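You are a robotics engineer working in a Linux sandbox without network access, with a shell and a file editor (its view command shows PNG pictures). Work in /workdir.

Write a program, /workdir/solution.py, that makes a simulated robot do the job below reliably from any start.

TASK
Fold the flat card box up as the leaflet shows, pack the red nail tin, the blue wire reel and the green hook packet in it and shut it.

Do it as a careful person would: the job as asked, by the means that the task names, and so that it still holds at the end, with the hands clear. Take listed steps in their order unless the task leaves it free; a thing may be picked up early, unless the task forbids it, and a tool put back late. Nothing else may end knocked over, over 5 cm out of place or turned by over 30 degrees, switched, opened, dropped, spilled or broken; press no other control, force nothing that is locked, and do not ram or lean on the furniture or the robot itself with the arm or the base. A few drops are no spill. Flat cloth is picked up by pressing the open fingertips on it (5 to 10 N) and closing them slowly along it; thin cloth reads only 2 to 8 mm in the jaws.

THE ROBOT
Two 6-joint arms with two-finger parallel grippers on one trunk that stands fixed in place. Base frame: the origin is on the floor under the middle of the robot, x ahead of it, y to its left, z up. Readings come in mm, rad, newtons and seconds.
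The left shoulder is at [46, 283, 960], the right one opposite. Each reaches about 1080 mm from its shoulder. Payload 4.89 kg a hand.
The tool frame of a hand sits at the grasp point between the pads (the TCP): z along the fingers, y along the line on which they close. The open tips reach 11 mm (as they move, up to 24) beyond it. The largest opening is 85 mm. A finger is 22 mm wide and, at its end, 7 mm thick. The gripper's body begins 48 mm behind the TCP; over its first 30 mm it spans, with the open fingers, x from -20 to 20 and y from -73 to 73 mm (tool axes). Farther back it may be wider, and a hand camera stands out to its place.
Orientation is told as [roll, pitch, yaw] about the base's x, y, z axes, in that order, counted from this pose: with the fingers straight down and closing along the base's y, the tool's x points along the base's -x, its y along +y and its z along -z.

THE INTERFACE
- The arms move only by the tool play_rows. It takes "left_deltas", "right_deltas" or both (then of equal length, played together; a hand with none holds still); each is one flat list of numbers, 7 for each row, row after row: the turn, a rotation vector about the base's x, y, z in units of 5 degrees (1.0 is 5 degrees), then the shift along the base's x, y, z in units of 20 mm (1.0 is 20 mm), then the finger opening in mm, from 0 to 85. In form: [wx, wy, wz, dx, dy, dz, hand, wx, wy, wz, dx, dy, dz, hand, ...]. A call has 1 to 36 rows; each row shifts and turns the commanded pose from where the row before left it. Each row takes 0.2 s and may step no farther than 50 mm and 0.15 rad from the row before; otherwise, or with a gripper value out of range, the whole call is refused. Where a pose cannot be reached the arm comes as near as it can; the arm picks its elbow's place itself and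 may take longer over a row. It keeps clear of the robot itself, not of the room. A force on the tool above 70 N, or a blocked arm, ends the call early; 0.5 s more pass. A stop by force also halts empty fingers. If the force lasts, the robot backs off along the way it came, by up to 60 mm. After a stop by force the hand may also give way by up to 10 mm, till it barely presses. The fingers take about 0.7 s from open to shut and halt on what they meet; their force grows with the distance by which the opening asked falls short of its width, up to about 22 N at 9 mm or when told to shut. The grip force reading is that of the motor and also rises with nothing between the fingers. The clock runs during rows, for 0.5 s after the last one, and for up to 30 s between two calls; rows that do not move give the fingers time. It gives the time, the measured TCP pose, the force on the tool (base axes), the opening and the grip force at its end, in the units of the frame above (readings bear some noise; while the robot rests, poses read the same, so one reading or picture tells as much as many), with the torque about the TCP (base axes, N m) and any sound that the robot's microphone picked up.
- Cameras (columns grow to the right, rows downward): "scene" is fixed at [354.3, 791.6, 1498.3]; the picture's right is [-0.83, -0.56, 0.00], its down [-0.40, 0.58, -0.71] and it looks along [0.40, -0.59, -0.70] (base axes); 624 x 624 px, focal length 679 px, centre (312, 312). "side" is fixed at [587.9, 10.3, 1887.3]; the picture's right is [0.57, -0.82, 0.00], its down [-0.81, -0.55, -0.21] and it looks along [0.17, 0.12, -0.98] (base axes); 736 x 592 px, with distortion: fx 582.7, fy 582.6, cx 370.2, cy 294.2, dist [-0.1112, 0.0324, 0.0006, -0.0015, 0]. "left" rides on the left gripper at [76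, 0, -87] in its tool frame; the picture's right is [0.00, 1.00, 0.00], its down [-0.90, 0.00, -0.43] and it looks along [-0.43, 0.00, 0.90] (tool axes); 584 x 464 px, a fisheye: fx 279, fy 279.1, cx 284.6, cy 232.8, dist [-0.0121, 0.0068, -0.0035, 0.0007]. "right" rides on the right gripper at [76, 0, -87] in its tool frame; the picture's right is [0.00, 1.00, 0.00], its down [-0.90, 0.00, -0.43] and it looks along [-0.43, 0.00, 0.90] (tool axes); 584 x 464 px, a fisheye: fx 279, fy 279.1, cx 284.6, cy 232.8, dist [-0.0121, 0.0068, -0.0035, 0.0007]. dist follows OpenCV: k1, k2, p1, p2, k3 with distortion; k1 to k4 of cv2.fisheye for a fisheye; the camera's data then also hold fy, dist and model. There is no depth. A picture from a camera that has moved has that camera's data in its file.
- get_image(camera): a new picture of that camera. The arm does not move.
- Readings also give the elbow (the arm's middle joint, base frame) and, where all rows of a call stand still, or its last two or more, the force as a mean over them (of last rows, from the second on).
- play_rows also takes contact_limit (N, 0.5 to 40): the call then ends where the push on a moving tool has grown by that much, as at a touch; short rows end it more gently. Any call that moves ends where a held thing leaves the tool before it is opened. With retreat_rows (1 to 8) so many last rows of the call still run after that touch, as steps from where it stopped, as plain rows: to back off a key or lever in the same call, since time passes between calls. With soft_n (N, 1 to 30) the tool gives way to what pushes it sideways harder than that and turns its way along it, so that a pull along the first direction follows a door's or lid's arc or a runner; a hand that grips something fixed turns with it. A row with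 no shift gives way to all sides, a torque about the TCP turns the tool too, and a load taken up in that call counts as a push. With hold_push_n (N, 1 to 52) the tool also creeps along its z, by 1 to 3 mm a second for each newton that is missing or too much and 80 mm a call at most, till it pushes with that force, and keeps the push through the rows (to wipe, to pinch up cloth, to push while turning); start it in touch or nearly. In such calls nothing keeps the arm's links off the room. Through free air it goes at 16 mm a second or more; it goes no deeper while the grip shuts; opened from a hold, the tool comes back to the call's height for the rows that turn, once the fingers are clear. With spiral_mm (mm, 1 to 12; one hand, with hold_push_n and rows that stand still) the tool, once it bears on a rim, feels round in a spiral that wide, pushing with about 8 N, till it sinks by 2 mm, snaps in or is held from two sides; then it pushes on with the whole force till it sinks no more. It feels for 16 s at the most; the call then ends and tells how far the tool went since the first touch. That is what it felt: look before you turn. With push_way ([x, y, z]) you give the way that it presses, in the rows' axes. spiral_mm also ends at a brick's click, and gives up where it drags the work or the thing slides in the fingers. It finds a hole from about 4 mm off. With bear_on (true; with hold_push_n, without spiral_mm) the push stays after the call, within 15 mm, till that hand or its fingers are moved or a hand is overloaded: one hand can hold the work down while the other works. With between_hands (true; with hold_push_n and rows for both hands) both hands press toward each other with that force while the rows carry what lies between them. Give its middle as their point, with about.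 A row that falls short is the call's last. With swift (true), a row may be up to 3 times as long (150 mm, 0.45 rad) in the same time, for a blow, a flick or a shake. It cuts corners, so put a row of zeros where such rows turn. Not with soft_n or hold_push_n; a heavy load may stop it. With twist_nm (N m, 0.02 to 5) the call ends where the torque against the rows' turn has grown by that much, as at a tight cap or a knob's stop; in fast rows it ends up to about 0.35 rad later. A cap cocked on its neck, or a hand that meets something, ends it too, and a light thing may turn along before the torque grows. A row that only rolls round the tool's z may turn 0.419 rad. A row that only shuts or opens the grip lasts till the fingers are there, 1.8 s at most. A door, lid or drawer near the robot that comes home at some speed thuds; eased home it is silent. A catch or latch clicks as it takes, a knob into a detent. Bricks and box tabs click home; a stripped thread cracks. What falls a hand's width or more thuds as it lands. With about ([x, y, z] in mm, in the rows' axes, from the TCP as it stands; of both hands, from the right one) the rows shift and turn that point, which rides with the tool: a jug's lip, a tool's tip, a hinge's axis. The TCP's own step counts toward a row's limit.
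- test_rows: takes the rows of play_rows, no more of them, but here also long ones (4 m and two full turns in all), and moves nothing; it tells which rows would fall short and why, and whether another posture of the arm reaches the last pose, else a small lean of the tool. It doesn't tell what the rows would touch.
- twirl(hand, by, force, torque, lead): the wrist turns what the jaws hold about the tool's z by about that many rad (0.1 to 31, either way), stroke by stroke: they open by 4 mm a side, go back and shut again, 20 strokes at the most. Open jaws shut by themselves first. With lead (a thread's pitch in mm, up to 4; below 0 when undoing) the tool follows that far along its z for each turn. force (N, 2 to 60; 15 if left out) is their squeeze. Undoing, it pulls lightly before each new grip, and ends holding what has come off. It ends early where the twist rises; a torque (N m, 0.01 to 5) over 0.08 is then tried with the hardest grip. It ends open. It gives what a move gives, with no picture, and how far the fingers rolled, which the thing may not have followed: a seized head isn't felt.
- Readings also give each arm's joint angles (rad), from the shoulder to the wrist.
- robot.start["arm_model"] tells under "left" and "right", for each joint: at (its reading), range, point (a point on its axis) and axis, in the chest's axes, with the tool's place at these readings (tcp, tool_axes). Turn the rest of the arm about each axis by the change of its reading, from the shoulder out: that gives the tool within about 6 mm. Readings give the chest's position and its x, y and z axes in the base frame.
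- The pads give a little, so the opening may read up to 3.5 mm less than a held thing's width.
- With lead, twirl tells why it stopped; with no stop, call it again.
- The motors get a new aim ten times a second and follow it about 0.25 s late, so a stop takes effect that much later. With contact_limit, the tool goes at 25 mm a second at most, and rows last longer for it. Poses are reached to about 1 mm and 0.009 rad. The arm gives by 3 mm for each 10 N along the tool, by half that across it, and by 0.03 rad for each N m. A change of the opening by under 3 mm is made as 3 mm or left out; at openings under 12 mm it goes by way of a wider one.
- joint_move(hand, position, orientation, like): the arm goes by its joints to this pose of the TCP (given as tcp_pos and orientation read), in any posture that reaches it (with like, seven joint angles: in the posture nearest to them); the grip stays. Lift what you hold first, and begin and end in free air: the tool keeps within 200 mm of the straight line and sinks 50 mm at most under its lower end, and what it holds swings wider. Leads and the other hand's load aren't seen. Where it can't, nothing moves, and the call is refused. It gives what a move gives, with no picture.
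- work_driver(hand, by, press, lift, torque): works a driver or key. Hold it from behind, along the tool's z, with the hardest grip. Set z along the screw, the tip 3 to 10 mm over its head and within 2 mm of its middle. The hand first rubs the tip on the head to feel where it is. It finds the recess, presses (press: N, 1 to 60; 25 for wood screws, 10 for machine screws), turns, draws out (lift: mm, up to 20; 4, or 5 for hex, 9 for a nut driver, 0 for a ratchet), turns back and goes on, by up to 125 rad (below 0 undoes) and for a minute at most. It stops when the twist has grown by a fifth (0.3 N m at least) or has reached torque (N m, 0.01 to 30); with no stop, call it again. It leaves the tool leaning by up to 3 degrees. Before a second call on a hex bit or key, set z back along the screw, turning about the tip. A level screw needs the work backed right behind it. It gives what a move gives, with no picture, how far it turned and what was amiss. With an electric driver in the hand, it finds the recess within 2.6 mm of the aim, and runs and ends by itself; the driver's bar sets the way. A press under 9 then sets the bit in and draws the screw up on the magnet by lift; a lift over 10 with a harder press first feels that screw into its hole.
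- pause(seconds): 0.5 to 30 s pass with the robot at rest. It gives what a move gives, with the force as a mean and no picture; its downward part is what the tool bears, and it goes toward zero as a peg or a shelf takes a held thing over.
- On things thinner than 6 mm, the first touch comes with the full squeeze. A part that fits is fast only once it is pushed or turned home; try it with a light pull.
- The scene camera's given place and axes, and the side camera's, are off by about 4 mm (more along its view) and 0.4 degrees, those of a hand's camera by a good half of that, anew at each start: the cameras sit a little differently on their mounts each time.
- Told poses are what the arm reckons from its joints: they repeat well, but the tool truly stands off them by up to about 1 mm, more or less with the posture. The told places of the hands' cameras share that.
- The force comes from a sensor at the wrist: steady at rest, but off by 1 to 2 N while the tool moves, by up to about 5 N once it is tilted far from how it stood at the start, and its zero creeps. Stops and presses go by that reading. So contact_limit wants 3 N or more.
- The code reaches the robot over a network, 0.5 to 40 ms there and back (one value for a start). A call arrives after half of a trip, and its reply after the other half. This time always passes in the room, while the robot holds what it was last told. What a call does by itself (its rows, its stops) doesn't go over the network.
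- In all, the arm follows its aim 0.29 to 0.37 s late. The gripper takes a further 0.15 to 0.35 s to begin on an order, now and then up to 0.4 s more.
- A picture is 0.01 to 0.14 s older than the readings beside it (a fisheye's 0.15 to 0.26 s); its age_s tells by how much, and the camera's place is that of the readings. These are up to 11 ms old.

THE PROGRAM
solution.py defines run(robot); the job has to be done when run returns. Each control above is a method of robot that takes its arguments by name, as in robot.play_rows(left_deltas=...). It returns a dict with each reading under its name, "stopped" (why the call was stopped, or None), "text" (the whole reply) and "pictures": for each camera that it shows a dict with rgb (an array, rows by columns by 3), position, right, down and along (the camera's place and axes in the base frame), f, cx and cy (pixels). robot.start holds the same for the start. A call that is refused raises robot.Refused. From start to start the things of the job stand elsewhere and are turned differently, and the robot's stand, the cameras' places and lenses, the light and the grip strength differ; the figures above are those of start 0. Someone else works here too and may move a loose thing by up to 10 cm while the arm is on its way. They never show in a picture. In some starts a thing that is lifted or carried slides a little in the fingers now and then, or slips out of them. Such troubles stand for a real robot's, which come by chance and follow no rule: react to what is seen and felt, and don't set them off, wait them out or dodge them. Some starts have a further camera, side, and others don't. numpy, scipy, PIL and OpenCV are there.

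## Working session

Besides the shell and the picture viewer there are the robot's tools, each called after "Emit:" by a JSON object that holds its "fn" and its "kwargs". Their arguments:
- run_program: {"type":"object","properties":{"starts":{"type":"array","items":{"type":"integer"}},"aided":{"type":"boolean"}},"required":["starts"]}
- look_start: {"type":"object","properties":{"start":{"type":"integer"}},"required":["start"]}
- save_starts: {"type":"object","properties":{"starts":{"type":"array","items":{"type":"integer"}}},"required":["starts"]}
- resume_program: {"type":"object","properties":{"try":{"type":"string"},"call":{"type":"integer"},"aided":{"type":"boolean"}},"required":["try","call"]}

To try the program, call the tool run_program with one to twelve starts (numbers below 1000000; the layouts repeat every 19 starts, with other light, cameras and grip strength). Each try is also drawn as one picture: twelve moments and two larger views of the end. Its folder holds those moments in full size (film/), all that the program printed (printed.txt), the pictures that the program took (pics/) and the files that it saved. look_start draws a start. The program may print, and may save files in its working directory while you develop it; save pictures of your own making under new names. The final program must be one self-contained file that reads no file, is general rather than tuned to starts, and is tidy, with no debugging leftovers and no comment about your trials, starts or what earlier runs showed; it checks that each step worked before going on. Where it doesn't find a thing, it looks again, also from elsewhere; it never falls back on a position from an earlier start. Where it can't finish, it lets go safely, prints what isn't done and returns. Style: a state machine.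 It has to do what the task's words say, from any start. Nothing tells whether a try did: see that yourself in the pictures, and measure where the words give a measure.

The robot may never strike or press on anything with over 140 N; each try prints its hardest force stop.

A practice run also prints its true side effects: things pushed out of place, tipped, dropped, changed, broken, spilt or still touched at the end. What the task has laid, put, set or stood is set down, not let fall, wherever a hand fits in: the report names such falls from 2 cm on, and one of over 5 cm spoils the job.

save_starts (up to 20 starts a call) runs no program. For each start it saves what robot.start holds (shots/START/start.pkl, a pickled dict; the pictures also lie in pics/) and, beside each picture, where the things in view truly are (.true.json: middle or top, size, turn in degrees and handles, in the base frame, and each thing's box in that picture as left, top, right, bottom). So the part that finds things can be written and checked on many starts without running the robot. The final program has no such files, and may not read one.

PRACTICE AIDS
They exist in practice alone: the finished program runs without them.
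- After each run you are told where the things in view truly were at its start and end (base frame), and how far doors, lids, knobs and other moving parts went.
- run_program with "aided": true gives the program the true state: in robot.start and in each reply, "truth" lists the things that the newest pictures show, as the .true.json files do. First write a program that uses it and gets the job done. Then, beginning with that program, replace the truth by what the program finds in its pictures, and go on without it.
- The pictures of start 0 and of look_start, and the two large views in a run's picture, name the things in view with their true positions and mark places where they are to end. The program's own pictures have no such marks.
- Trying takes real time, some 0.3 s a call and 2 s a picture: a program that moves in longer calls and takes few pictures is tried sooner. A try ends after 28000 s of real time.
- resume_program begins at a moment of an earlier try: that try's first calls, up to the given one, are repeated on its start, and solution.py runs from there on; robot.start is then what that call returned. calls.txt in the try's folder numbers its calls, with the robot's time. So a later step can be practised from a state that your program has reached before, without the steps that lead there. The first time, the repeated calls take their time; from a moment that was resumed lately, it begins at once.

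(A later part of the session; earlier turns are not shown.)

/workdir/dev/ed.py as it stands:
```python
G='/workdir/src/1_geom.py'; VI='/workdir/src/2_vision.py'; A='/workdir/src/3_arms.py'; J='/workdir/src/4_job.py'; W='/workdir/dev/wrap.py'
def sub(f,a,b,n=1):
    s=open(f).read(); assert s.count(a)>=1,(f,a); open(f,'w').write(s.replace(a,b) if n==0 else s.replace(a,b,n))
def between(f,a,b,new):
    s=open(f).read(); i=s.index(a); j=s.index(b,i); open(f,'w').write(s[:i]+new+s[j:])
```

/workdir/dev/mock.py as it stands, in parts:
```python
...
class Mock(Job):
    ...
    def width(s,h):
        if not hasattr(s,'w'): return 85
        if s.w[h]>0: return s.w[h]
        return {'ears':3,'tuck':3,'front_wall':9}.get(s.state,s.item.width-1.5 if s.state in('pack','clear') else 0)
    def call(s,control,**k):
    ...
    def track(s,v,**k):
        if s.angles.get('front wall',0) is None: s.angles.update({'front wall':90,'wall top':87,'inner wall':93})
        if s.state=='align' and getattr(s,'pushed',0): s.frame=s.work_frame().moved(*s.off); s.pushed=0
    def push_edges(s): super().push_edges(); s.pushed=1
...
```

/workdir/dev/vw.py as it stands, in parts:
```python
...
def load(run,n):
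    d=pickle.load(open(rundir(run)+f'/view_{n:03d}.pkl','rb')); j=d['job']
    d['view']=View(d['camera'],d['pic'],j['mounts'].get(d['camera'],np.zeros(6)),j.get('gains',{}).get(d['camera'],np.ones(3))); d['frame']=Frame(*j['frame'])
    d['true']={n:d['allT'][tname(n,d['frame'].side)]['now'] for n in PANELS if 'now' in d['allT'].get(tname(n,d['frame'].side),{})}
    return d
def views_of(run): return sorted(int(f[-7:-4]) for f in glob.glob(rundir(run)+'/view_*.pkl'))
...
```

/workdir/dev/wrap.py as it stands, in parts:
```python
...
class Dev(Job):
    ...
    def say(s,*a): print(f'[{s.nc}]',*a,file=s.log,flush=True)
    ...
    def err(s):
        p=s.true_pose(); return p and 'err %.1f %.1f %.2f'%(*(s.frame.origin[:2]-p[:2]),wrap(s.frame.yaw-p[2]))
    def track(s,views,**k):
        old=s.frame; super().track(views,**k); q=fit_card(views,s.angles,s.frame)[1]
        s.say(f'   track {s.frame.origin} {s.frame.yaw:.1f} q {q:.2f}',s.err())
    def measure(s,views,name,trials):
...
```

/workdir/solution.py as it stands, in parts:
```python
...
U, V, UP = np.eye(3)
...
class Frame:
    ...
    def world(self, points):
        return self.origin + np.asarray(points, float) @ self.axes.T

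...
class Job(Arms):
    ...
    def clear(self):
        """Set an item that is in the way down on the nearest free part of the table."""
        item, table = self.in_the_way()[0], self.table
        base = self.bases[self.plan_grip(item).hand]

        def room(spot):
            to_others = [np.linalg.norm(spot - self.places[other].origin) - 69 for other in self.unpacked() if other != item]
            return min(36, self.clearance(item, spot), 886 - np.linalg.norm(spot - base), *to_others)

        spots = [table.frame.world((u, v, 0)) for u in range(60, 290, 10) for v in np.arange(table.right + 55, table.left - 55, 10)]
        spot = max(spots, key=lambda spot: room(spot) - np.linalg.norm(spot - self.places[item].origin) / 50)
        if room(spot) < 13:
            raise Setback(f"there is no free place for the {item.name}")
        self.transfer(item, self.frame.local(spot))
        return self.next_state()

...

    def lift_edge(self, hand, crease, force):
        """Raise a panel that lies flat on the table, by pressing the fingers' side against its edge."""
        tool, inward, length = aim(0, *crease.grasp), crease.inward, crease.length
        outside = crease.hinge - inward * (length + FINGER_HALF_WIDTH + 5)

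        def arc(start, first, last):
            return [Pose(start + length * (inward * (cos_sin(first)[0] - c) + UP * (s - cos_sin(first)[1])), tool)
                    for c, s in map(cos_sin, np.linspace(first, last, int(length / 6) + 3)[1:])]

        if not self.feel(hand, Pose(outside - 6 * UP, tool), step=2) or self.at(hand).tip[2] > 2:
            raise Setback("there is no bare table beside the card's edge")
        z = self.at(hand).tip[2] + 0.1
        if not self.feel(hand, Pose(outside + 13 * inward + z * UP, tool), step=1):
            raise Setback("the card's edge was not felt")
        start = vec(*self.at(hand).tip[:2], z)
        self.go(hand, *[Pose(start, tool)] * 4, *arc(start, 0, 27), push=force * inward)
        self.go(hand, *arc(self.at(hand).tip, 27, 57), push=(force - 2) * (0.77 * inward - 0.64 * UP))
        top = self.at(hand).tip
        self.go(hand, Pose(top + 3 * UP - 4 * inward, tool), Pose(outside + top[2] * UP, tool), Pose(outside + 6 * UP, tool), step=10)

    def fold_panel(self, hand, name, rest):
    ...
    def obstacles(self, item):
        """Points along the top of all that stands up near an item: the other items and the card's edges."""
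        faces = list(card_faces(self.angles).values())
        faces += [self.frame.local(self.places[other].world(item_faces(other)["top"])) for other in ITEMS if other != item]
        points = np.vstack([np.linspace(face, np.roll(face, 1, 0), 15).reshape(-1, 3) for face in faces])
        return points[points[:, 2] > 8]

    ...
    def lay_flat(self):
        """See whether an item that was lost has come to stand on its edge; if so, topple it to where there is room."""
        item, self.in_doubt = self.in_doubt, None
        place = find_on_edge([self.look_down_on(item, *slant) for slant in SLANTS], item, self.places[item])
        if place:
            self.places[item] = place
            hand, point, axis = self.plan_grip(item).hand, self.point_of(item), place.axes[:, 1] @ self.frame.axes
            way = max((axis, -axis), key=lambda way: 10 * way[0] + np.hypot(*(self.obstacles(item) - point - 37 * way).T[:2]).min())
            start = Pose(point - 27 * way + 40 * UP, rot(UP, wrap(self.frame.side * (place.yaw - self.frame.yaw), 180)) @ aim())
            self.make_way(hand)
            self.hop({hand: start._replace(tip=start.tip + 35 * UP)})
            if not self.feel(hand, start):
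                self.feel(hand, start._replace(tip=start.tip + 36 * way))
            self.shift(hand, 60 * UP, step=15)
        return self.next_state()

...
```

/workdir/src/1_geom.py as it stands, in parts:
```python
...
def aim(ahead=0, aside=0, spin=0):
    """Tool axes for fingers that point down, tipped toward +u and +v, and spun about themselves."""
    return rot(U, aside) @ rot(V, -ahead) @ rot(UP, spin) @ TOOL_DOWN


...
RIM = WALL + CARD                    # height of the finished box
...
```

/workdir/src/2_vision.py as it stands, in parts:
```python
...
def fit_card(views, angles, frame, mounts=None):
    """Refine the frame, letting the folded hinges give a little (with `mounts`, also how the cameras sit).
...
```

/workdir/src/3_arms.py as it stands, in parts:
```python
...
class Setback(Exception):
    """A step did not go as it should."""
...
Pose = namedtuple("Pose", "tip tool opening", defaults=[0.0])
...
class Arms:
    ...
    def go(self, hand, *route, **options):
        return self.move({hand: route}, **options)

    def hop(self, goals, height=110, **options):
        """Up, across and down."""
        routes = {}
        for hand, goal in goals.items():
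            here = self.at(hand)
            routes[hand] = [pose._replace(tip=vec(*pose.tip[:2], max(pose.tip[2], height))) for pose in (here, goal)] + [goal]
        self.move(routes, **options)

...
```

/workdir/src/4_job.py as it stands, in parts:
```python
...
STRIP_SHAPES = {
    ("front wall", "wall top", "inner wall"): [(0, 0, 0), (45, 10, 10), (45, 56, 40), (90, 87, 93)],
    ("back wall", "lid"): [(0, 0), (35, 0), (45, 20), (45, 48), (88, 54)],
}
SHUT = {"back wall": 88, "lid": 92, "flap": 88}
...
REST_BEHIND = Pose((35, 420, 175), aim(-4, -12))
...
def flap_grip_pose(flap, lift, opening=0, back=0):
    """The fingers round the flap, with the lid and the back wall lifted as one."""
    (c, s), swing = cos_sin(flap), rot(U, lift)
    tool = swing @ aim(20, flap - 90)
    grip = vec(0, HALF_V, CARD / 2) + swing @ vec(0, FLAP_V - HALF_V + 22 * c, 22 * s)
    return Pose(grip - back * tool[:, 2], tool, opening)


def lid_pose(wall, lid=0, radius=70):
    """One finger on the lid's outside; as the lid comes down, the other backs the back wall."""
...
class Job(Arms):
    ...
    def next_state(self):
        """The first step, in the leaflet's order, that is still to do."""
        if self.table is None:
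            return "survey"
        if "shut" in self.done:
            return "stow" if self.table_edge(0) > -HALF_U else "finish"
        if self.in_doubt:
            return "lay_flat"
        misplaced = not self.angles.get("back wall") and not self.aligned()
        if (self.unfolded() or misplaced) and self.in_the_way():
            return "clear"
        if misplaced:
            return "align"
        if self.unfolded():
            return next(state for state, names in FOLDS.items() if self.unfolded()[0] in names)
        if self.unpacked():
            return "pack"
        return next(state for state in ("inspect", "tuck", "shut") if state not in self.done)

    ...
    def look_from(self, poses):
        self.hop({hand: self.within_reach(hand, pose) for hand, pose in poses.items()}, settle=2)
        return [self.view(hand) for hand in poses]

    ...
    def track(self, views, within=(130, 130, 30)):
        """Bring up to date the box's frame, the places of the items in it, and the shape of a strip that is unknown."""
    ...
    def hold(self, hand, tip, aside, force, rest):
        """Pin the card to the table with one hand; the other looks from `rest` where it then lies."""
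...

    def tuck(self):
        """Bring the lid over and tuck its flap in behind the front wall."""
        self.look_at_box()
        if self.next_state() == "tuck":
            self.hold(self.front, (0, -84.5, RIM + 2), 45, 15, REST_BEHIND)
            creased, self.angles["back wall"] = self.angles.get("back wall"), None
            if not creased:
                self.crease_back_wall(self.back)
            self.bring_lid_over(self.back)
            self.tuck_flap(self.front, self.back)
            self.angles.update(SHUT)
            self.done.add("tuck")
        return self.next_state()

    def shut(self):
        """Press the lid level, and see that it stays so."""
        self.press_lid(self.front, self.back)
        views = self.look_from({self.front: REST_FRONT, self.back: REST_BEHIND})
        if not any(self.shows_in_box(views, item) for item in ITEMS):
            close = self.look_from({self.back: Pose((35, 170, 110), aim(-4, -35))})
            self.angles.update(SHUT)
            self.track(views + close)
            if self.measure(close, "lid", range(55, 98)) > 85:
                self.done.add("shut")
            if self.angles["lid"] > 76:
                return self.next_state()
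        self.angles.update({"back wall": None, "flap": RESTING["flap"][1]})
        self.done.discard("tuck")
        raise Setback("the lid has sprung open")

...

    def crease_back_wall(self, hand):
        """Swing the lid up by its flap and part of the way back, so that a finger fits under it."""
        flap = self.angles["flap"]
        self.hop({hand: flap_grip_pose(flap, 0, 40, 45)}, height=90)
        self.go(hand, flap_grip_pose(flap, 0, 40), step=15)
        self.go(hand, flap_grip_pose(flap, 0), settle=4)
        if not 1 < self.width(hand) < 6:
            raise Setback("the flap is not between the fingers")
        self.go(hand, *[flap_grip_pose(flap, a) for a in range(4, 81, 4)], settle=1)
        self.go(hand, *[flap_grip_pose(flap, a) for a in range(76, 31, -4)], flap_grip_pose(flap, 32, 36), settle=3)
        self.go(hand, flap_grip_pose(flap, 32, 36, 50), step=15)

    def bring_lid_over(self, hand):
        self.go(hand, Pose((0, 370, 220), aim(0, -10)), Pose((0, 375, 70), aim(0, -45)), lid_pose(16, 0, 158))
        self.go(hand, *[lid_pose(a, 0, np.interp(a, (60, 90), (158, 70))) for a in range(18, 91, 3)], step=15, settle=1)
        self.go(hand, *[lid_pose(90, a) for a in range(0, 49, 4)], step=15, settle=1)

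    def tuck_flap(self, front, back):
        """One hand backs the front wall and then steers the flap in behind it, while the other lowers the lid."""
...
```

View /tmp/a.png

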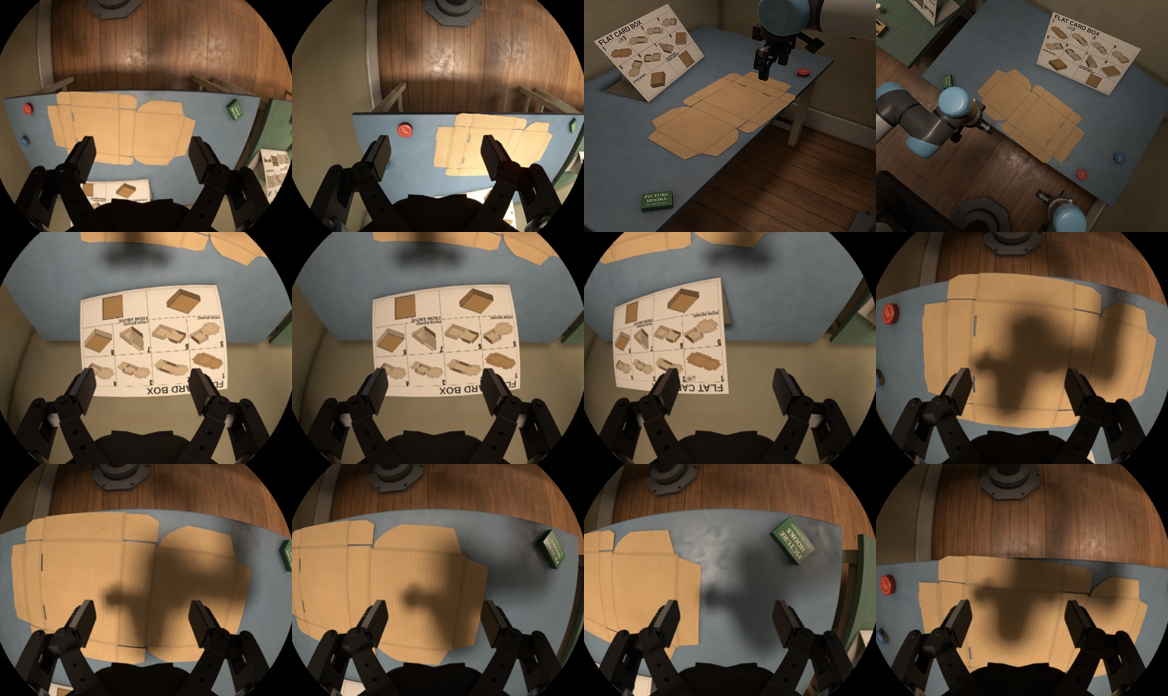

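```bash
cd /workdir && python3 - <<'EOF'
from PIL import Image
im=Image.open('/workdir/runs/002_start0/pics/004_left.png').convert('RGB').crop((155,100,450,335)).rotate(180).resize((1327,1057),Image.LANCZOS); im.save('/tmp/a.png')
EOF
```

```text
(no output)
```

View /tmp/a.png

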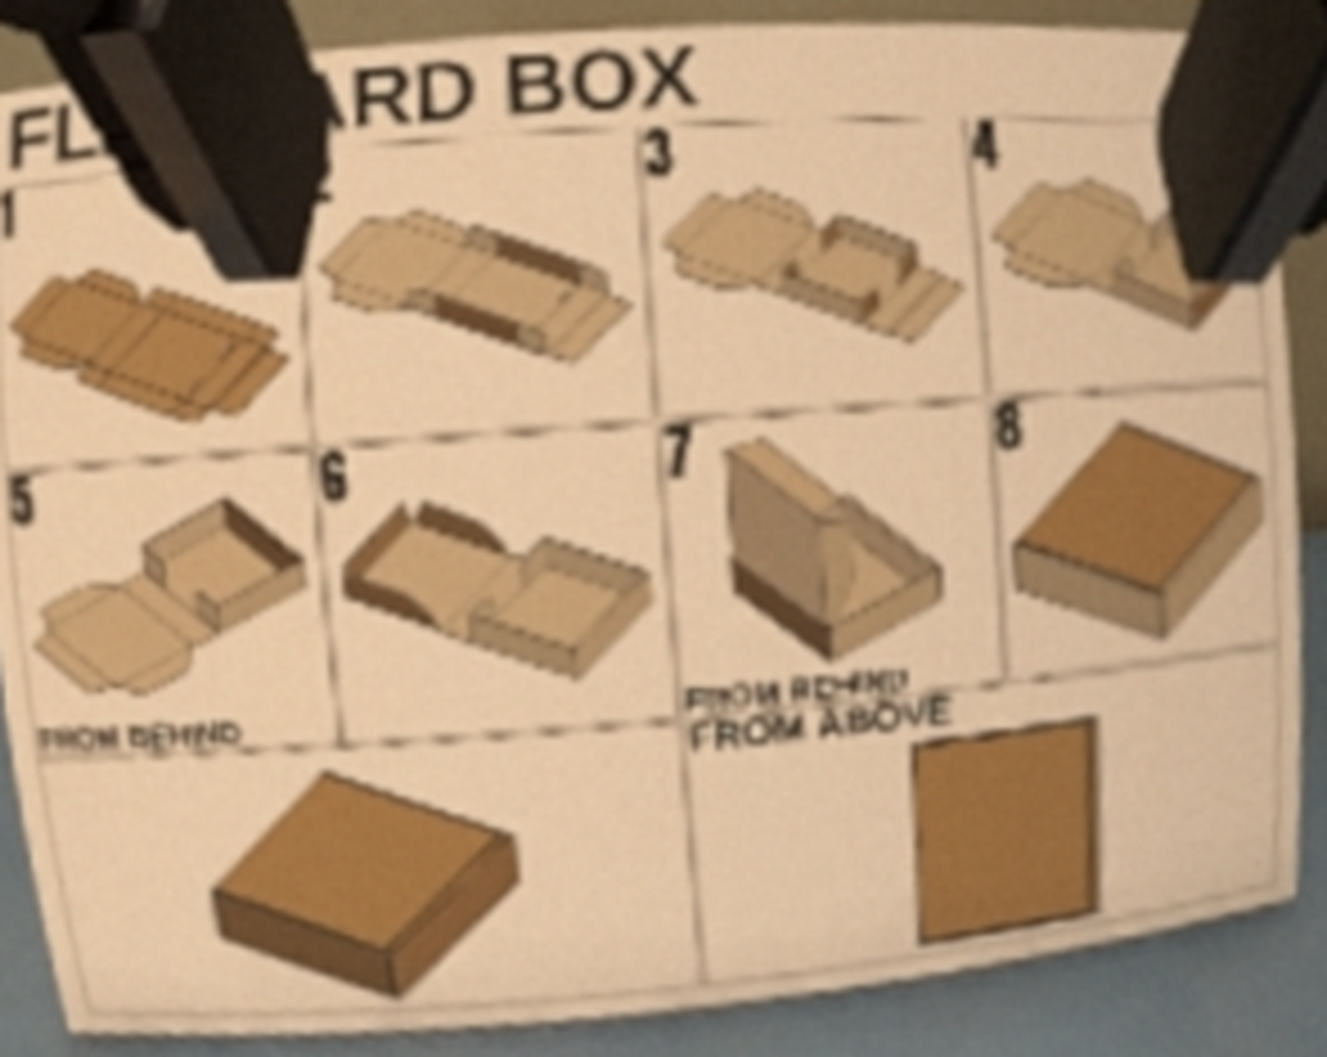

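```bash
cd /workdir && PYTHONPATH=dev python3 - <<'EOF'
from ed import *
between(J,"    def tuck(self)","    def shut(self)",'''    def hold_front_wall(self):
        return self.hold(self.front, (0, -84.5, RIM + 2), 45, 15, REST_BEHIND)

    def back_wall(self):
        """Swing the lid up by its flap and part of the way back, so that a finger fits under it."""
        hand, flap = self.hold_front_wall(), self.angles["flap"]
        self.hop({hand: flap_grip_pose(flap, 0, 40, 45)}, height=90)
        self.go(hand, flap_grip_pose(flap, 0, 40), step=15)
        self.go(hand, flap_grip_pose(flap, 0), settle=4)
        if not 1 < self.width(hand) < 6:
            raise Setback("the flap is not between the fingers")
        self.angles["back wall"] = None
        self.go(hand, *[flap_grip_pose(flap, a) for a in range(4, 81, 4)], settle=1)
        self.go(hand, *[flap_grip_pose(flap, a) for a in range(76, 31, -4)], flap_grip_pose(flap, 32, 36), settle=3)
        self.go(hand, flap_grip_pose(flap, 32, 36, 50), step=15)
        self.go(hand, Pose((0, 370, 220), aim(0, -10)))
        self.track(self.look_from({hand: REST_BEHIND}))
        return self.next_state()

    def tuck(self):
        """Bring the lid over and tuck its flap in behind the front wall."""
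        self.hold_front_wall()
        self.angles["back wall"] = None
        self.bring_lid_over(self.back)
        self.tuck_flap(self.front, self.back)
        self.angles.update(SHUT)
        self.done.add("tuck")
        return self.next_state()

''')
between(J,"    def crease_back_wall","    def bring_lid_over","")
sub(J,"self.go(hand, Pose((0, 370, 220), aim(0, -10)), Pose((0, 375, 70), aim(0, -45)), lid_pose(16, 0, 158))","self.go(hand, Pose((0, 375, 70), aim(0, -45)), lid_pose(16, 0, 158))")
sub(J,'''        return next(state for state in ("inspect", "tuck", "shut") if state not in self.done)''','''        if "inspect" not in self.done:
            return "inspect"
        if not self.angles.get("back wall"):
            return "back_wall"
        return "shut" if "tuck" in self.done else "tuck"''')
sub('/workdir/dev/mock.py',"'tuck':3,","'back_wall':3,")
sub('/workdir/dev/mock.py',"        if s.state=='align' and getattr","        if s.angles.get('back wall',0) is None: s.angles['back wall']=35\n        if s.state=='align' and getattr")
sub(W,"s.say(f'   track {s.frame.origin} {s.frame.yaw:.1f} q {q:.2f}',s.err())","s.say(f'   track {s.frame.origin} {s.frame.yaw:.1f} q {q:.2f}',s.err()); s.state=='back_wall' and s.say('   bw',s.angles.get('back wall'),s.allT['back wall']['now'],s.allT['lid']['now'])")
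EOF
python3 dev/mock.py | cut -c1-200; python3 dev/mock.py g 0 1 16 | cut -c1-400; sed -n '/^class Job/,/def overhead/p' src/4_job.py;  ./D "RESUME=('045_start18',268); HALT=True; STOP=('stow',)"
```

```text
0 GAP {} WALL {} rows 2188
1 GAP {} WALL {} rows 2359
16 GAP {} WALL {} rows 2402
class Job(Arms):
    """A state machine. Each state is a method that does one step, checks it and returns the next state."""

    TRIES = {"align": 20, "clear": 9, "sides": 10, "ears": 12, "flaps": 14, "pack": 12, "lay_flat": 12, "tuck": 5, "recover": 20}

    def __init__(self, robot):
        super().__init__(robot)
        self.table = self.holder = self.in_doubt = None
        self.angles, self.places = {}, {}
        self.done, self.bends, self.tries = set(), Counter(), Counter()

    def run(self):
        state = "survey"
        while state != "finish":
            self.tries[state] += 1
            if self.tries[state] > self.TRIES.get(state, 4):
                print(f"Giving up at: {state}.")
                break
            try:
                state = self.enter(state)
            except Setback as setback:
                print(f"Setback at {state}: {setback}.")
                state = "recover"
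        self.finish()

    def enter(self, state):
        return getattr(self, state)()

    def next_state(self):
        """The first step, in the leaflet's order, that is still to do."""
        if self.table is None:
            return "survey"
        if "shut" in self.done:
            return "stow" if self.table_edge(0) > -HALF_U else "finish"
        if self.in_doubt:
            return "lay_flat"
        misplaced = not self.angles.get("back wall") and not self.aligned()
        if (self.unfolded() or misplaced) and self.in_the_way():
            return "clear"
        if misplaced:
            return "align"
        if self.unfolded():
            return next(state for state, names in FOLDS.items() if self.unfolded()[0] in names)
        if self.unpacked():
            return "pack"
        if "inspect" not in self.done:
            return "inspect"
        if not self.angles.get("back wall"):
            return "back_wall"
        return "shut" if "tuck" in self.done else "tuck"

    def unfolded(self):
        return [name for names in FOLDS.values() for name in names if name not in self.done]

    def unpacked(self):
        return [item for item in ITEMS if item.name not in self.done]

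    @property
    def front(self):
        """The hand on the side of the box's front wall."""
        return "right" if self.frame.side > 0 else "left"

    @property
    def back(self):
        return "left" if self.frame.side > 0 else "right"

    # ------------------------------------------------------------ looking

    def overhead(self, hand, x, y, height, spin=0):
```

Emit:
{"fn": "resume_program", "kwargs": {"try": "045_start18", "call": 268, "aided": true}}

```text
start 18: the program crashed; ended at 672 s after 7 calls; force stops 0; side effects: kit box roll is still touched; picture: runs/049_start18/film.png
truly, at the start (base frame, mm): flat card box middle [798.0, 27.0, 741.0], turned -7.0 degrees; red nail tin middle [876.0, -332.0, 751.0], turned -69.0 degrees; flat card box inside top [798.0, 29.0, 743.0], turned -7.0 degrees; blue wire reel middle [714.0, -333.0, 751.0], turned -14.0 degrees; green hook packet middle [861.0, 487.0, 751.0], turned -129.0 degrees; flat card box left lid wing middle [709.0, 274.0, 741.0], turned to 0.0 degrees (shut 90.0, open 0.0); flat card box lid middle [826.0, 257.0, 741.0], turned to 0.0 degrees (shut 90.0, open 0.0); flat card box left back ear middle [685.0, 159.0, 741.0], turned to 0.0 degrees (shut 90.0, open 0.0); flat card box lid flap middle [839.0, 364.0, 741.0], turned to 0.0 degrees (shut 90.0, open 0.0); flat card box back wall middle [812.0, 144.0, 741.0], turned to -0.0 degrees (shut 90.0, open 0.0); flat card box right lid wing middle [943.0, 246.0, 741.0], turned to 0.0 degrees (shut 90.0, open 0.0); flat card box left side middle [670.0, 43.0, 741.0], turned to 0.0 degrees (shut 90.0, open 0.0); flat card box right back ear middle [939.0, 128.0, 741.0], turned to 0.0 degrees (shut 90.0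, open 0.0); flat card box left front ear middle [656.0, -74.0, 741.0], turned to -0.0 degrees (shut 90.0, open 0.0); flat card box inner wall middle [776.0, -149.0, 741.0], turned to -0.0 degrees (shut 90.0, open 0.0); flat card box wall top middle [780.0, -120.0, 741.0], turned to -0.0 degrees (shut 90.0, open 0.0)
truly, at the end (base frame, mm): flat card box middle [672.0, -30.0, 741.0], turned -1.0 degrees; red nail tin middle [620.0, -37.0, 754.0], turned -69.0 degrees; flat card box inside top [672.0, -28.0, 743.0], turned -1.0 degrees; blue wire reel middle [724.0, -39.0, 754.0], turned -13.0 degrees; green hook packet middle [666.0, 16.0, 754.0], turned 179.0 degrees; flat card box wall top middle [670.0, -118.0, 795.0], turned to 87.5 degrees (shut 90.0, open 0.0); flat card box front wall middle [669.0, -121.0, 768.0], turned to 89.5 degrees (shut 90.0, open 0.0); flat card box inner wall middle [670.0, -114.0, 769.0], turned to 91.8 degrees (shut 90.0, open 0.0); flat card box right front ear middle [742.0, -120.0, 768.0], turned to 89.6 degrees (shut 90.0, open 0.0); flat card box left front ear middle [597.0, -116.0, 768.0], turned to 89.6 degrees (shut 90.0, open 0.0); flat card box right side middle [773.0, -32.0, 768.0], turned to 89.9 degrees (shut 90.0, open 0.0); flat card box left side middle [570.0, -27.0, 768.0], turned to 89.7 degrees (shut 90.0, open 0.0); flat card box lid flap middle [679.0, 296.0, 762.0], turned to 67.5 degrees (shut 90.0, open 0.0); flat card box left back ear middle [601.0, 60.0, 768.0], turned to 90.5 degrees (shut 90.0, open 0.0); flat card box right back ear middle [746.0, 57.0, 768.0], turned to 89.8 degrees (shut 90.0, open 0.0); flat card box back wall middle [674.0, 89.0, 742.0], turned to 0.0 degrees (shut 90.0,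 open 0.0)
truly, parts that move: flat card box left lid wing turns from 90 (shut) to 0 (open) degrees: 0 at the start, 0 to 94 on the way, 94 at the end; flat card box lid turns from 90 (shut) to 0 (open) degrees: 0 at the start, 0 to 0 on the way, -0 at the end; flat card box left back ear turns from 90 (shut) to 0 (open) degrees: 0 at the start, 0 to 90.5 on the way, 90.5 at the end; flat card box lid flap turns from 90 (shut) to 0 (open) degrees: 0 at the start, 0 to 67.5 on the way, 67.5 at the end; flat card box back wall turns from 90 (shut) to 0 (open) degrees: -0 at the start, -0 to -0 on the way, 0 at the end; flat card box right lid wing turns from 90 (shut) to 0 (open) degrees: 0 at the start, 0 to 97.5 on the way, 97.5 at the end; flat card box left side turns from 90 (shut) to 0 (open) degrees: 0 at the start, 0 to 89.8 on the way, 89.7 at the end; flat card box right back ear turns from 90 (shut) to 0 (open) degrees: 0 at the start, 0 to 89.8 on the way, 89.8 at the end
Traceback (most recent call last):
  File "solution.py", line 1578, in run
    try: d.run()
         ~~~~~^^
  File "solution.py", line 1575, in run
    super().run(); s.say('END t',s.reply['time_s'])
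    ~~~~~~~~~~~^^
  File "solution.py", line 812, in run
    state = self.enter(state)
  File "solution.py", line 1565, in enter
    try: n=super().enter(state)
           ~~~~~~~~~~~~~^^^^^^^
  File "solution.py", line 819, in enter
    return getattr(self, state)()
           ~~~~~~~~~~~~~~~~~~~~^^
  File "solution.py", line 1380, in back_wall
    hand, flap = self.hold_front_wall(), self.angles["flap"]
                 ~~~~~~~~~~~~~~~~~~~~^^
  File "solution.py", line 1376, in hold_front_wall
    return self.hold(self.front, (0, -84.5, RIM + 2), 45, 15, REST_BEHIND)
           ~~~~~~~~~^^^^^^^^^^^^^^^^^^^^^^^^^^^^^^^^^^^^^^^^^^^^^^^^^^^^^^
  File "solution.py", line 1084, in hold
    self.track(self.look_from({other: rest}))
    ~~~~~~~~~~^^^^^^^^^^^^^^^^^^^^^^^^^^^^^^^
  File "solution.py", line 1548, in track
    s.say(f'   track {s.frame.origin} {s.frame.yaw:.1f} q {q:.2f}',s.err()); s.state=='back_wall' and s.say('   bw',s.angles.get('back wall'),s.allT['back wall']['now'],s.allT['lid']['now'])
                                                                                                                                                                         ~~~~~~^^^^^^^
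KeyError: 'lid'
```

```bash
cd /workdir && ./S 1 | cut -c1-500; cd dev; python3 - <<'EOF' | sed 's/np.float64//g'
from vw import *
run=sorted(glob.glob('/workdir/runs/*'))[-1].split('/')[-1][:3]+'_18'
for n in views_of(run):
    d=load(run,n)
    if d['state']!='back_wall': continue
    a=dict(d['job']['angles']); print(n,d['true'].get('back wall'),d['true'].get('lid'),[round(fit_card([d['view']],{**a,**dict(zip(("back wall", "lid"),s))},d['frame'])[1],2) for s in STRIP_SHAPES['back wall','lid']])
EOF
```

```text
== 049_start18 |269 survey [671.3 -29.6 739.9] -1.2 None table [605.40.739.9] 0.0 ((-511.965), (673.9649999999999)) [] |269 back_wall 275:Traceback (most recent call last):  File "solution.py", line 1578, in run:File "solution.py", line 1578, in run    try: d.run():try: d.run()         ~~~~~^^:~~~~~^^  File "solution.py", line 1575, in run:File "solution.py", line 1575, in run    super().run(); s.say('END t',s.reply['time_s':)    ~~~~~~~~~~~^^:~~~~~~~~~~~^^  File "solution.py", line 812, in run:
275 0.0 None [(0.81), (0.43), (0.35), (0.41), (0.53)]
```

```bash
cd /workdir && PYTHONPATH=dev python3 - <<'EOF'
from ed import *
sub(W,"; s.state=='back_wall' and s.say('   bw',s.angles.get('back wall'),s.allT['back wall']['now'],s.allT['lid']['now'])","")
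EOF
./D "RESUME=('045_start18',268); HALT=True; STOP=('stow',)"
```

```text
(no output)
```

Emit:
{"fn": "resume_program", "kwargs": {"try": "045_start18", "call": 268, "aided": true}}

```text
start 18: the program ran to its end; ended at 705 s after 21 calls; force stops 0; side effects: kit box roll is still touched; kit box flap is still touched; picture: runs/050_start18/film.png
truly, at the start (base frame, mm): flat card box middle [798.0, 27.0, 741.0], turned -7.0 degrees; red nail tin middle [876.0, -332.0, 751.0], turned -69.0 degrees; flat card box inside top [798.0, 29.0, 743.0], turned -7.0 degrees; blue wire reel middle [714.0, -333.0, 751.0], turned -14.0 degrees; green hook packet middle [861.0, 487.0, 751.0], turned -129.0 degrees; flat card box left lid wing middle [709.0, 274.0, 741.0], turned to 0.0 degrees (shut 90.0, open 0.0); flat card box lid middle [826.0, 257.0, 741.0], turned to 0.0 degrees (shut 90.0, open 0.0); flat card box left back ear middle [685.0, 159.0, 741.0], turned to 0.0 degrees (shut 90.0, open 0.0); flat card box lid flap middle [839.0, 364.0, 741.0], turned to 0.0 degrees (shut 90.0, open 0.0); flat card box back wall middle [812.0, 144.0, 741.0], turned to -0.0 degrees (shut 90.0, open 0.0); flat card box right lid wing middle [943.0, 246.0, 741.0], turned to 0.0 degrees (shut 90.0, open 0.0); flat card box left side middle [670.0, 43.0, 741.0], turned to 0.0 degrees (shut 90.0, open 0.0); flat card box right back ear middle [939.0, 128.0, 741.0], turned to 0.0 degrees (shut 90.0, open 0.0); flat card box left front ear middle [656.0, -74.0, 741.0], turned to -0.0 degrees (shut 90.0, open 0.0); flat card box inner wall middle [776.0, -149.0, 741.0], turned to -0.0 degrees (shut 90.0, open 0.0); flat card box wall top middle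 [780.0, -120.0, 741.0], turned to -0.0 degrees (shut 90.0, open 0.0)
truly, at the end (base frame, mm): flat card box middle [675.0, -31.0, 741.0], turned -3.0 degrees; red nail tin middle [623.0, -37.0, 754.0], turned -71.0 degrees; flat card box inside top [675.0, -30.0, 743.0], turned -3.0 degrees; blue wire reel middle [727.0, -42.0, 754.0], turned -15.0 degrees; green hook packet middle [670.0, 15.0, 754.0], turned 178.0 degrees; flat card box wall top middle [670.0, -119.0, 795.0], turned to 87.7 degrees (shut 90.0, open 0.0); flat card box lid flap middle [690.0, 279.0, 779.0], turned to 103.2 degrees (shut 90.0, open 0.0); flat card box front wall middle [670.0, -123.0, 768.0], turned to 90.5 degrees (shut 90.0, open 0.0); flat card box inner wall middle [670.0, -116.0, 769.0], turned to 91.5 degrees (shut 90.0, open 0.0); flat card box right front ear middle [742.0, -123.0, 768.0], turned to 90.0 degrees (shut 90.0, open 0.0); flat card box left front ear middle [598.0, -116.0, 768.0], turned to 90.0 degrees (shut 90.0, open 0.0); flat card box lid middle [686.0, 199.0, 753.0], turned to -3.2 degrees (shut 90.0, open 0.0); flat card box left lid wing middle [591.0, 206.0, 773.0], turned to 93.9 degrees (shut 90.0, open 0.0); flat card box right side middle [776.0, -36.0, 768.0], turned to 89.9 degrees (shut 90.0, open 0.0); flat card box right lid wing middle [780.0, 197.0, 773.0], turned to 97.4 degrees (shut 90.0, open 0.0); flat card box left side middle [573.0, -26.0, 768.0], turned to 89.7 degrees (shut 90.0, open 0.0)
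truly, parts that move: flat card box left lid wing turns from 90 (shut) to 0 (open) degrees: 0 at the start, 0 to 94 on the way, 93.9 at the end; flat card box lid turns from 90 (shut) to 0 (open) degrees: 0 at the start, -3.2 to 11.8 on the way, -3.2 at the end; flat card box left back ear turns from 90 (shut) to 0 (open) degrees: 0 at the start, 0 to 90.5 on the way, 90.5 at the end; flat card box lid flap turns from 90 (shut) to 0 (open) degrees: 0 at the start, 0 to 116.3 on the way, 103.2 at the end; flat card box back wall turns from 90 (shut) to 0 (open) degrees: -0 at the start, -0 to 22.1 on the way, 22.1 at the end; flat card box right lid wing turns from 90 (shut) to 0 (open) degrees: 0 at the start, 0 to 97.5 on the way, 97.4 at the end; flat card box left side turns from 90 (shut) to 0 (open) degrees: 0 at the start, 0 to 89.8 on the way, 89.7 at the end; flat card box right back ear turns from 90 (shut) to 0 (open) degrees: 0 at the start, 0 to 89.8 on the way, 89.8 at the end
```

```bash
cd /workdir && ./S 1 | cut -c1-500; cd dev; python3 - <<'EOF' | sed 's/np.float64//g'
from vw import *
run=sorted(glob.glob('/workdir/runs/*'))[-1].split('/')[-1][:3]+'_18'
for n in views_of(run):
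    d=load(run,n)
    if d['state']!='back_wall': continue
    a=dict(d['job']['angles']); print(n,d['true'].get('back wall'),d['true'].get('lid'),[round(fit_card([d['view']],{**a,**dict(zip(("back wall", "lid"),s))},d['frame'])[1],2) for s in STRIP_SHAPES['back wall','lid']])
EOF
```

```text
== 050_start18 |269 survey [671.3 -29.6 739.9] -1.2 None table [605.40.739.9] 0.0 ((-511.965), (673.9649999999999)) [] |269 back_wall <284 q0.61 e[-1.0, -4.4, -0.4]> |284 back_wall 287:SETBACK the flap is not between the fingers 289:{'flat card box': None, 'red nail tin': None, 'inside': None, 'blue wire reel': None, 'green hook packet': None, 'wall top': 87.7, 'front wall': 90.5, 289:END t 704.6 track max 4.4 qmin 0.61
275 0.0 None [(0.77), (0.43), (0.36), (0.47), (0.58)]
284 22.1 None [(0.6), (0.43), (0.45), (0.42), (0.58)]
288 22.1 -3.2 [(0.86), (0.4), (0.31), (0.39), (0.2)]
289 22.1 -3.2 [(0.74), (0.74), (0.66), (0.64), (0.7)]
```

```bash
cd /workdir && sed -i 's/\[(0, 0), (35, 0), (45, 20), (45, 48), (88, 54)\]/[(0, 0), (22, -2), (41, 20), (49, 53), (88, 54)]/' src/4_job.py && cd dev && python3 - <<'EOF' | sed 's/np.float64//g'
from vw import *
for run,N in (('50_18',(275,284)),('46_18',(311,317)),('44_0',(339,345))):
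  for n in N:
    d=load(run,n)
    a=dict(d['job']['angles']); print(n,d['true'].get('back wall'),d['true'].get('lid'),[round(fit_card([d['view']],{**a,**dict(zip(("back wall", "lid"),s))},d['frame'])[1],2) for s in STRIP_SHAPES['back wall','lid']+[(19,-2),(26,0)]])
EOF
cd ..; ./D "RESUME=('045_start18',268); HALT=True; STOP=('stow',)"
```

```text
275 0.0 None [(0.77), (0.41), (0.07), (0.49), (0.58), (0.42), (0.41)]
284 22.1 None [(0.6), (0.8), (0.35), (0.49), (0.58), (0.81), (0.56)]
311 49.2 52.7 [(0.2), (0.23), (0.43), (0.98), (0.76), (0.21), (0.21)]
317 49.2 52.7 [(0.18), (0.16), (0.54), (0.98), (0.49), (0.17), (0.13)]
339 41.1 20.5 [(0.37), (0.36), (0.96), (0.34), (0.39), (0.37), (0.47)]
345 41.1 20.5 [(0.31), (0.34), (0.9), (0.36), (0.38), (0.29), (0.4)]
```

Emit:
{"fn": "resume_program", "kwargs": {"try": "045_start18", "call": 268, "aided": true}}

```text
start 18: the program ran to its end; ended at 756 s after 40 calls; force stops 0; side effects: none; picture: runs/051_start18/film.png
truly, at the start (base frame, mm): flat card box middle [798.0, 27.0, 741.0], turned -7.0 degrees; red nail tin middle [876.0, -332.0, 751.0], turned -69.0 degrees; flat card box inside top [798.0, 29.0, 743.0], turned -7.0 degrees; blue wire reel middle [714.0, -333.0, 751.0], turned -14.0 degrees; green hook packet middle [861.0, 487.0, 751.0], turned -129.0 degrees; flat card box left lid wing middle [709.0, 274.0, 741.0], turned to 0.0 degrees (shut 90.0, open 0.0); flat card box lid middle [826.0, 257.0, 741.0], turned to 0.0 degrees (shut 90.0, open 0.0); flat card box left back ear middle [685.0, 159.0, 741.0], turned to 0.0 degrees (shut 90.0, open 0.0); flat card box lid flap middle [839.0, 364.0, 741.0], turned to 0.0 degrees (shut 90.0, open 0.0); flat card box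 back wall middle [812.0, 144.0, 741.0], turned to -0.0 degrees (shut 90.0, open 0.0); flat card box right lid wing middle [943.0, 246.0, 741.0], turned to 0.0 degrees (shut 90.0, open 0.0); flat card box left side middle [670.0, 43.0, 741.0], turned to 0.0 degrees (shut 90.0, open 0.0); flat card box right back ear middle [939.0, 128.0, 741.0], turned to 0.0 degrees (shut 90.0, open 0.0); flat card box left front ear middle [656.0, -74.0, 741.0], turned to -0.0 degrees (shut 90.0, open 0.0); flat card box inner wall middle [776.0, -149.0, 741.0], turned to -0.0 degrees (shut 90.0, open 0.0); flat card box wall top middle [780.0, -120.0, 741.0], turned to -0.0 degrees (shut 90.0, open 0.0)
truly, at the end (base frame, mm): flat card box middle [673.0, -29.0, 741.0], turned -1.0 degrees; red nail tin middle [621.0, -37.0, 754.0], turned -69.0 degrees; flat card box inside top [673.0, -28.0, 743.0], turned -1.0 degrees; blue wire reel middle [726.0, -39.0, 754.0], turned -13.0 degrees; green hook packet middle [667.0, 17.0, 754.0], turned 179.0 degrees; flat card box wall top middle [671.0, -118.0, 795.0], turned to 87.9 degrees (shut 90.0, open 0.0); flat card box front wall middle [671.0, -121.0, 768.0], turned to 89.5 degrees (shut 90.0, open 0.0); flat card box inner wall middle [671.0, -114.0, 769.0], turned to 91.3 degrees (shut 90.0, open 0.0); flat card box lid flap middle [671.0, -109.0, 772.0], turned to 87.3 degrees (shut 90.0, open 0.0); flat card box back wall middle [675.0, 63.0, 768.0], turned to 87.6 degrees (shut 90.0, open 0.0); flat card box right back ear middle [747.0, 58.0, 768.0], turned to 89.5 degrees (shut 90.0, open 0.0); flat card box lid middle [673.0, -22.0, 794.0], turned to 92.5 degrees (shut 90.0, open 0.0); flat card box right lid wing middle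 [767.0, -28.0, 774.0], turned to 96.9 degrees (shut 90.0, open 0.0); flat card box right side middle [774.0, -32.0, 768.0], turned to 89.9 degrees (shut 90.0, open 0.0)
truly, parts that move: flat card box left lid wing turns from 90 (shut) to 0 (open) degrees: 0 at the start, 0 to 94 on the way, 93.5 at the end; flat card box lid turns from 90 (shut) to 0 (open) degrees: 0 at the start, -0.7 to 92.5 on the way, 92.5 at the end; flat card box left back ear turns from 90 (shut) to 0 (open) degrees: 0 at the start, 0 to 90.5 on the way, 89.5 at the end; flat card box lid flap turns from 90 (shut) to 0 (open) degrees: 0 at the start, 0 to 109.4 on the way, 87.3 at the end; flat card box back wall turns from 90 (shut) to 0 (open) degrees: -0 at the start, -0 to 90.5 on the way, 87.6 at the end; flat card box right lid wing turns from 90 (shut) to 0 (open) degrees: 0 at the start, 0 to 97.5 on the way, 96.9 at the end; flat card box left side turns from 90 (shut) to 0 (open) degrees: 0 at the start, 0 to 89.8 on the way, 89.7 at the end; flat card box right back ear turns from 90 (shut) to 0 (open) degrees: 0 at the start, 0 to 90.1 on the way, 89.5 at the end
The box is folded, packed and shut.
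```

```bash
cd /workdir && ./S 1 | cut -c1-500
```

```text
== 051_start18 |269 survey [671.3 -29.6 739.9] -1.2 None table [605.40.739.9] 0.0 ((-511.965), (673.9649999999999)) [] |269 back_wall |284 tuck (294 left) |295 shut lid 90/92.5 |305 stow 308:END t 755.9 track max 1.3 qmin 0.81
```

```bash
cd /workdir && grep back_wall runs/051_start18/moves.txt | tail -8 | cut -c1-120; PYTHONPATH=dev python3 - <<'EOF'
from ed import *
sub(J,'''range(4, 81, 4)], settle=1)
''','''range(4, 81, 4)], settle=1)
        if self.width(hand) < 1:
            raise Setback("the flap has slipped out of the fingers")
''')
sub(J,'''        self.go(hand, Pose((0, 370, 220), aim(0, -10)))
        self.track(self.look_from({hand: REST_BEHIND}))
''','''        self.go(hand, Pose((0, 370, 220), aim(0, -10)))
        self.angles["back wall"] = 22
''')
sub(J,'''            except Setback as setback:
                print(f"Setback at {state}: {setback}.")''','''            except (Setback, ValueError, cv2.error) as setback:
                print(f"Setback at {state}: {setback}.")''')
EOF
./F; python3 -m pyflakes solution.py 2>/dev/null; awk 'length>130' solution.py | wc -l; awk 'length>130{print FILENAME":"FNR": "length}' src/*.py; python3 - <<'EOF'
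import re,ast
s=open('/workdir/solution.py').read(); t=ast.parse(s)
names=[n.name for n in ast.walk(t) if isinstance(n,(ast.FunctionDef,ast.ClassDef))]+[x.id for n in t.body if isinstance(n,ast.Assign) for tg in n.targets for x in ast.walk(tg) if isinstance(x,ast.Name)]
print([n for n in set(names) if len(re.findall(r'\b'+n+r'\b',s))<2]); print(len(s.splitlines()))
EOF
```

```text
[276] t=675.2 back_wall left tip [-15.4 337.9  63.6] F [-0.6 -0.   1.5] w 40.0 
[277] t=676.4 back_wall left tip [ -0.8 324.9  22.7] F [-0.2 -0.   1.2] w 40.0 
[278] t=678.0 back_wall left tip [ -0.4 324.1  22.8] F [-0.4 -0.8  1.1] w 2.8 
[279] t=682.8 back_wall left tip [ -0.6 111.9 234.6] F [-1.   0.8  0.8] w 2.8 
[280] t=686.6 back_wall left tip [ -0.2 278.5 143.4] F [-0.8 -0.7  1.1] w 36.0 
[281] t=688.1 back_wall left tip [-17.3 266.8 189. ] F [-0.9 -0.1  0.5] w 36.0 
[282] t=690.6 back_wall left tip [  0.1 369.6 220.5] F [-1.3 -0.7  0.1] w 0.0 
[283] t=692.6 back_wall left tip [ 35.7 419.6 174.8] F [-0.1 -1.  -0.1] w 0.0 
3
src/4_job.py:353: 132
src/4_job.py:454: 134
src/4_job.py:682: 132
[]
1500
```

```bash
cd /workdir && PYTHONPATH=dev python3 - <<'EOF'
from ed import *
sub(J,'''        spots = [table.frame.world((u, v, 0)) for u in range(60, 290, 10) for v in np.arange(table.right + 55, table.left - 55, 10)]
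''','''        vs = np.arange(table.right + 55, table.left - 55, 10)
        spots = [table.frame.world((u, v, 0)) for u in range(60, 290, 10) for v in vs]
''')
sub(J,'''        self.go(hand, Pose(top + 3 * UP - 4 * inward, tool), Pose(outside + top[2] * UP, tool), Pose(outside + 6 * UP, tool), step=10)
''','''        way_out = (top + 3 * UP - 4 * inward, outside + top[2] * UP, outside + 6 * UP)
        self.go(hand, *[Pose(tip, tool) for tip in way_out], step=10)
''')
sub(J,'''            way = max((axis, -axis), key=lambda way: 10 * way[0] + np.hypot(*(self.obstacles(item) - point - 37 * way).T[:2]).min())
''','''            around = (self.obstacles(item) - point)[:, :2]
            way = max((axis, -axis), key=lambda way: np.linalg.norm(around - 37 * way[:2], axis=1).min() + 10 * way[0])
''')
sub(J,'''    def lift_edge(self, hand, crease, force):
        """Raise a panel that lies flat on the table, by pressing the fingers' side against its edge."""''','''    def lift_edge(self, hand, crease, force):
        """Raise a panel that lies flat on the table by pressing the fingers' side against its edge, and get under it."""''')
EOF
./F; python3 dev/mock.py | cut -c1-200; cp solution.py /workdir/dev/final_v1.py
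```

```text
(no output)
```

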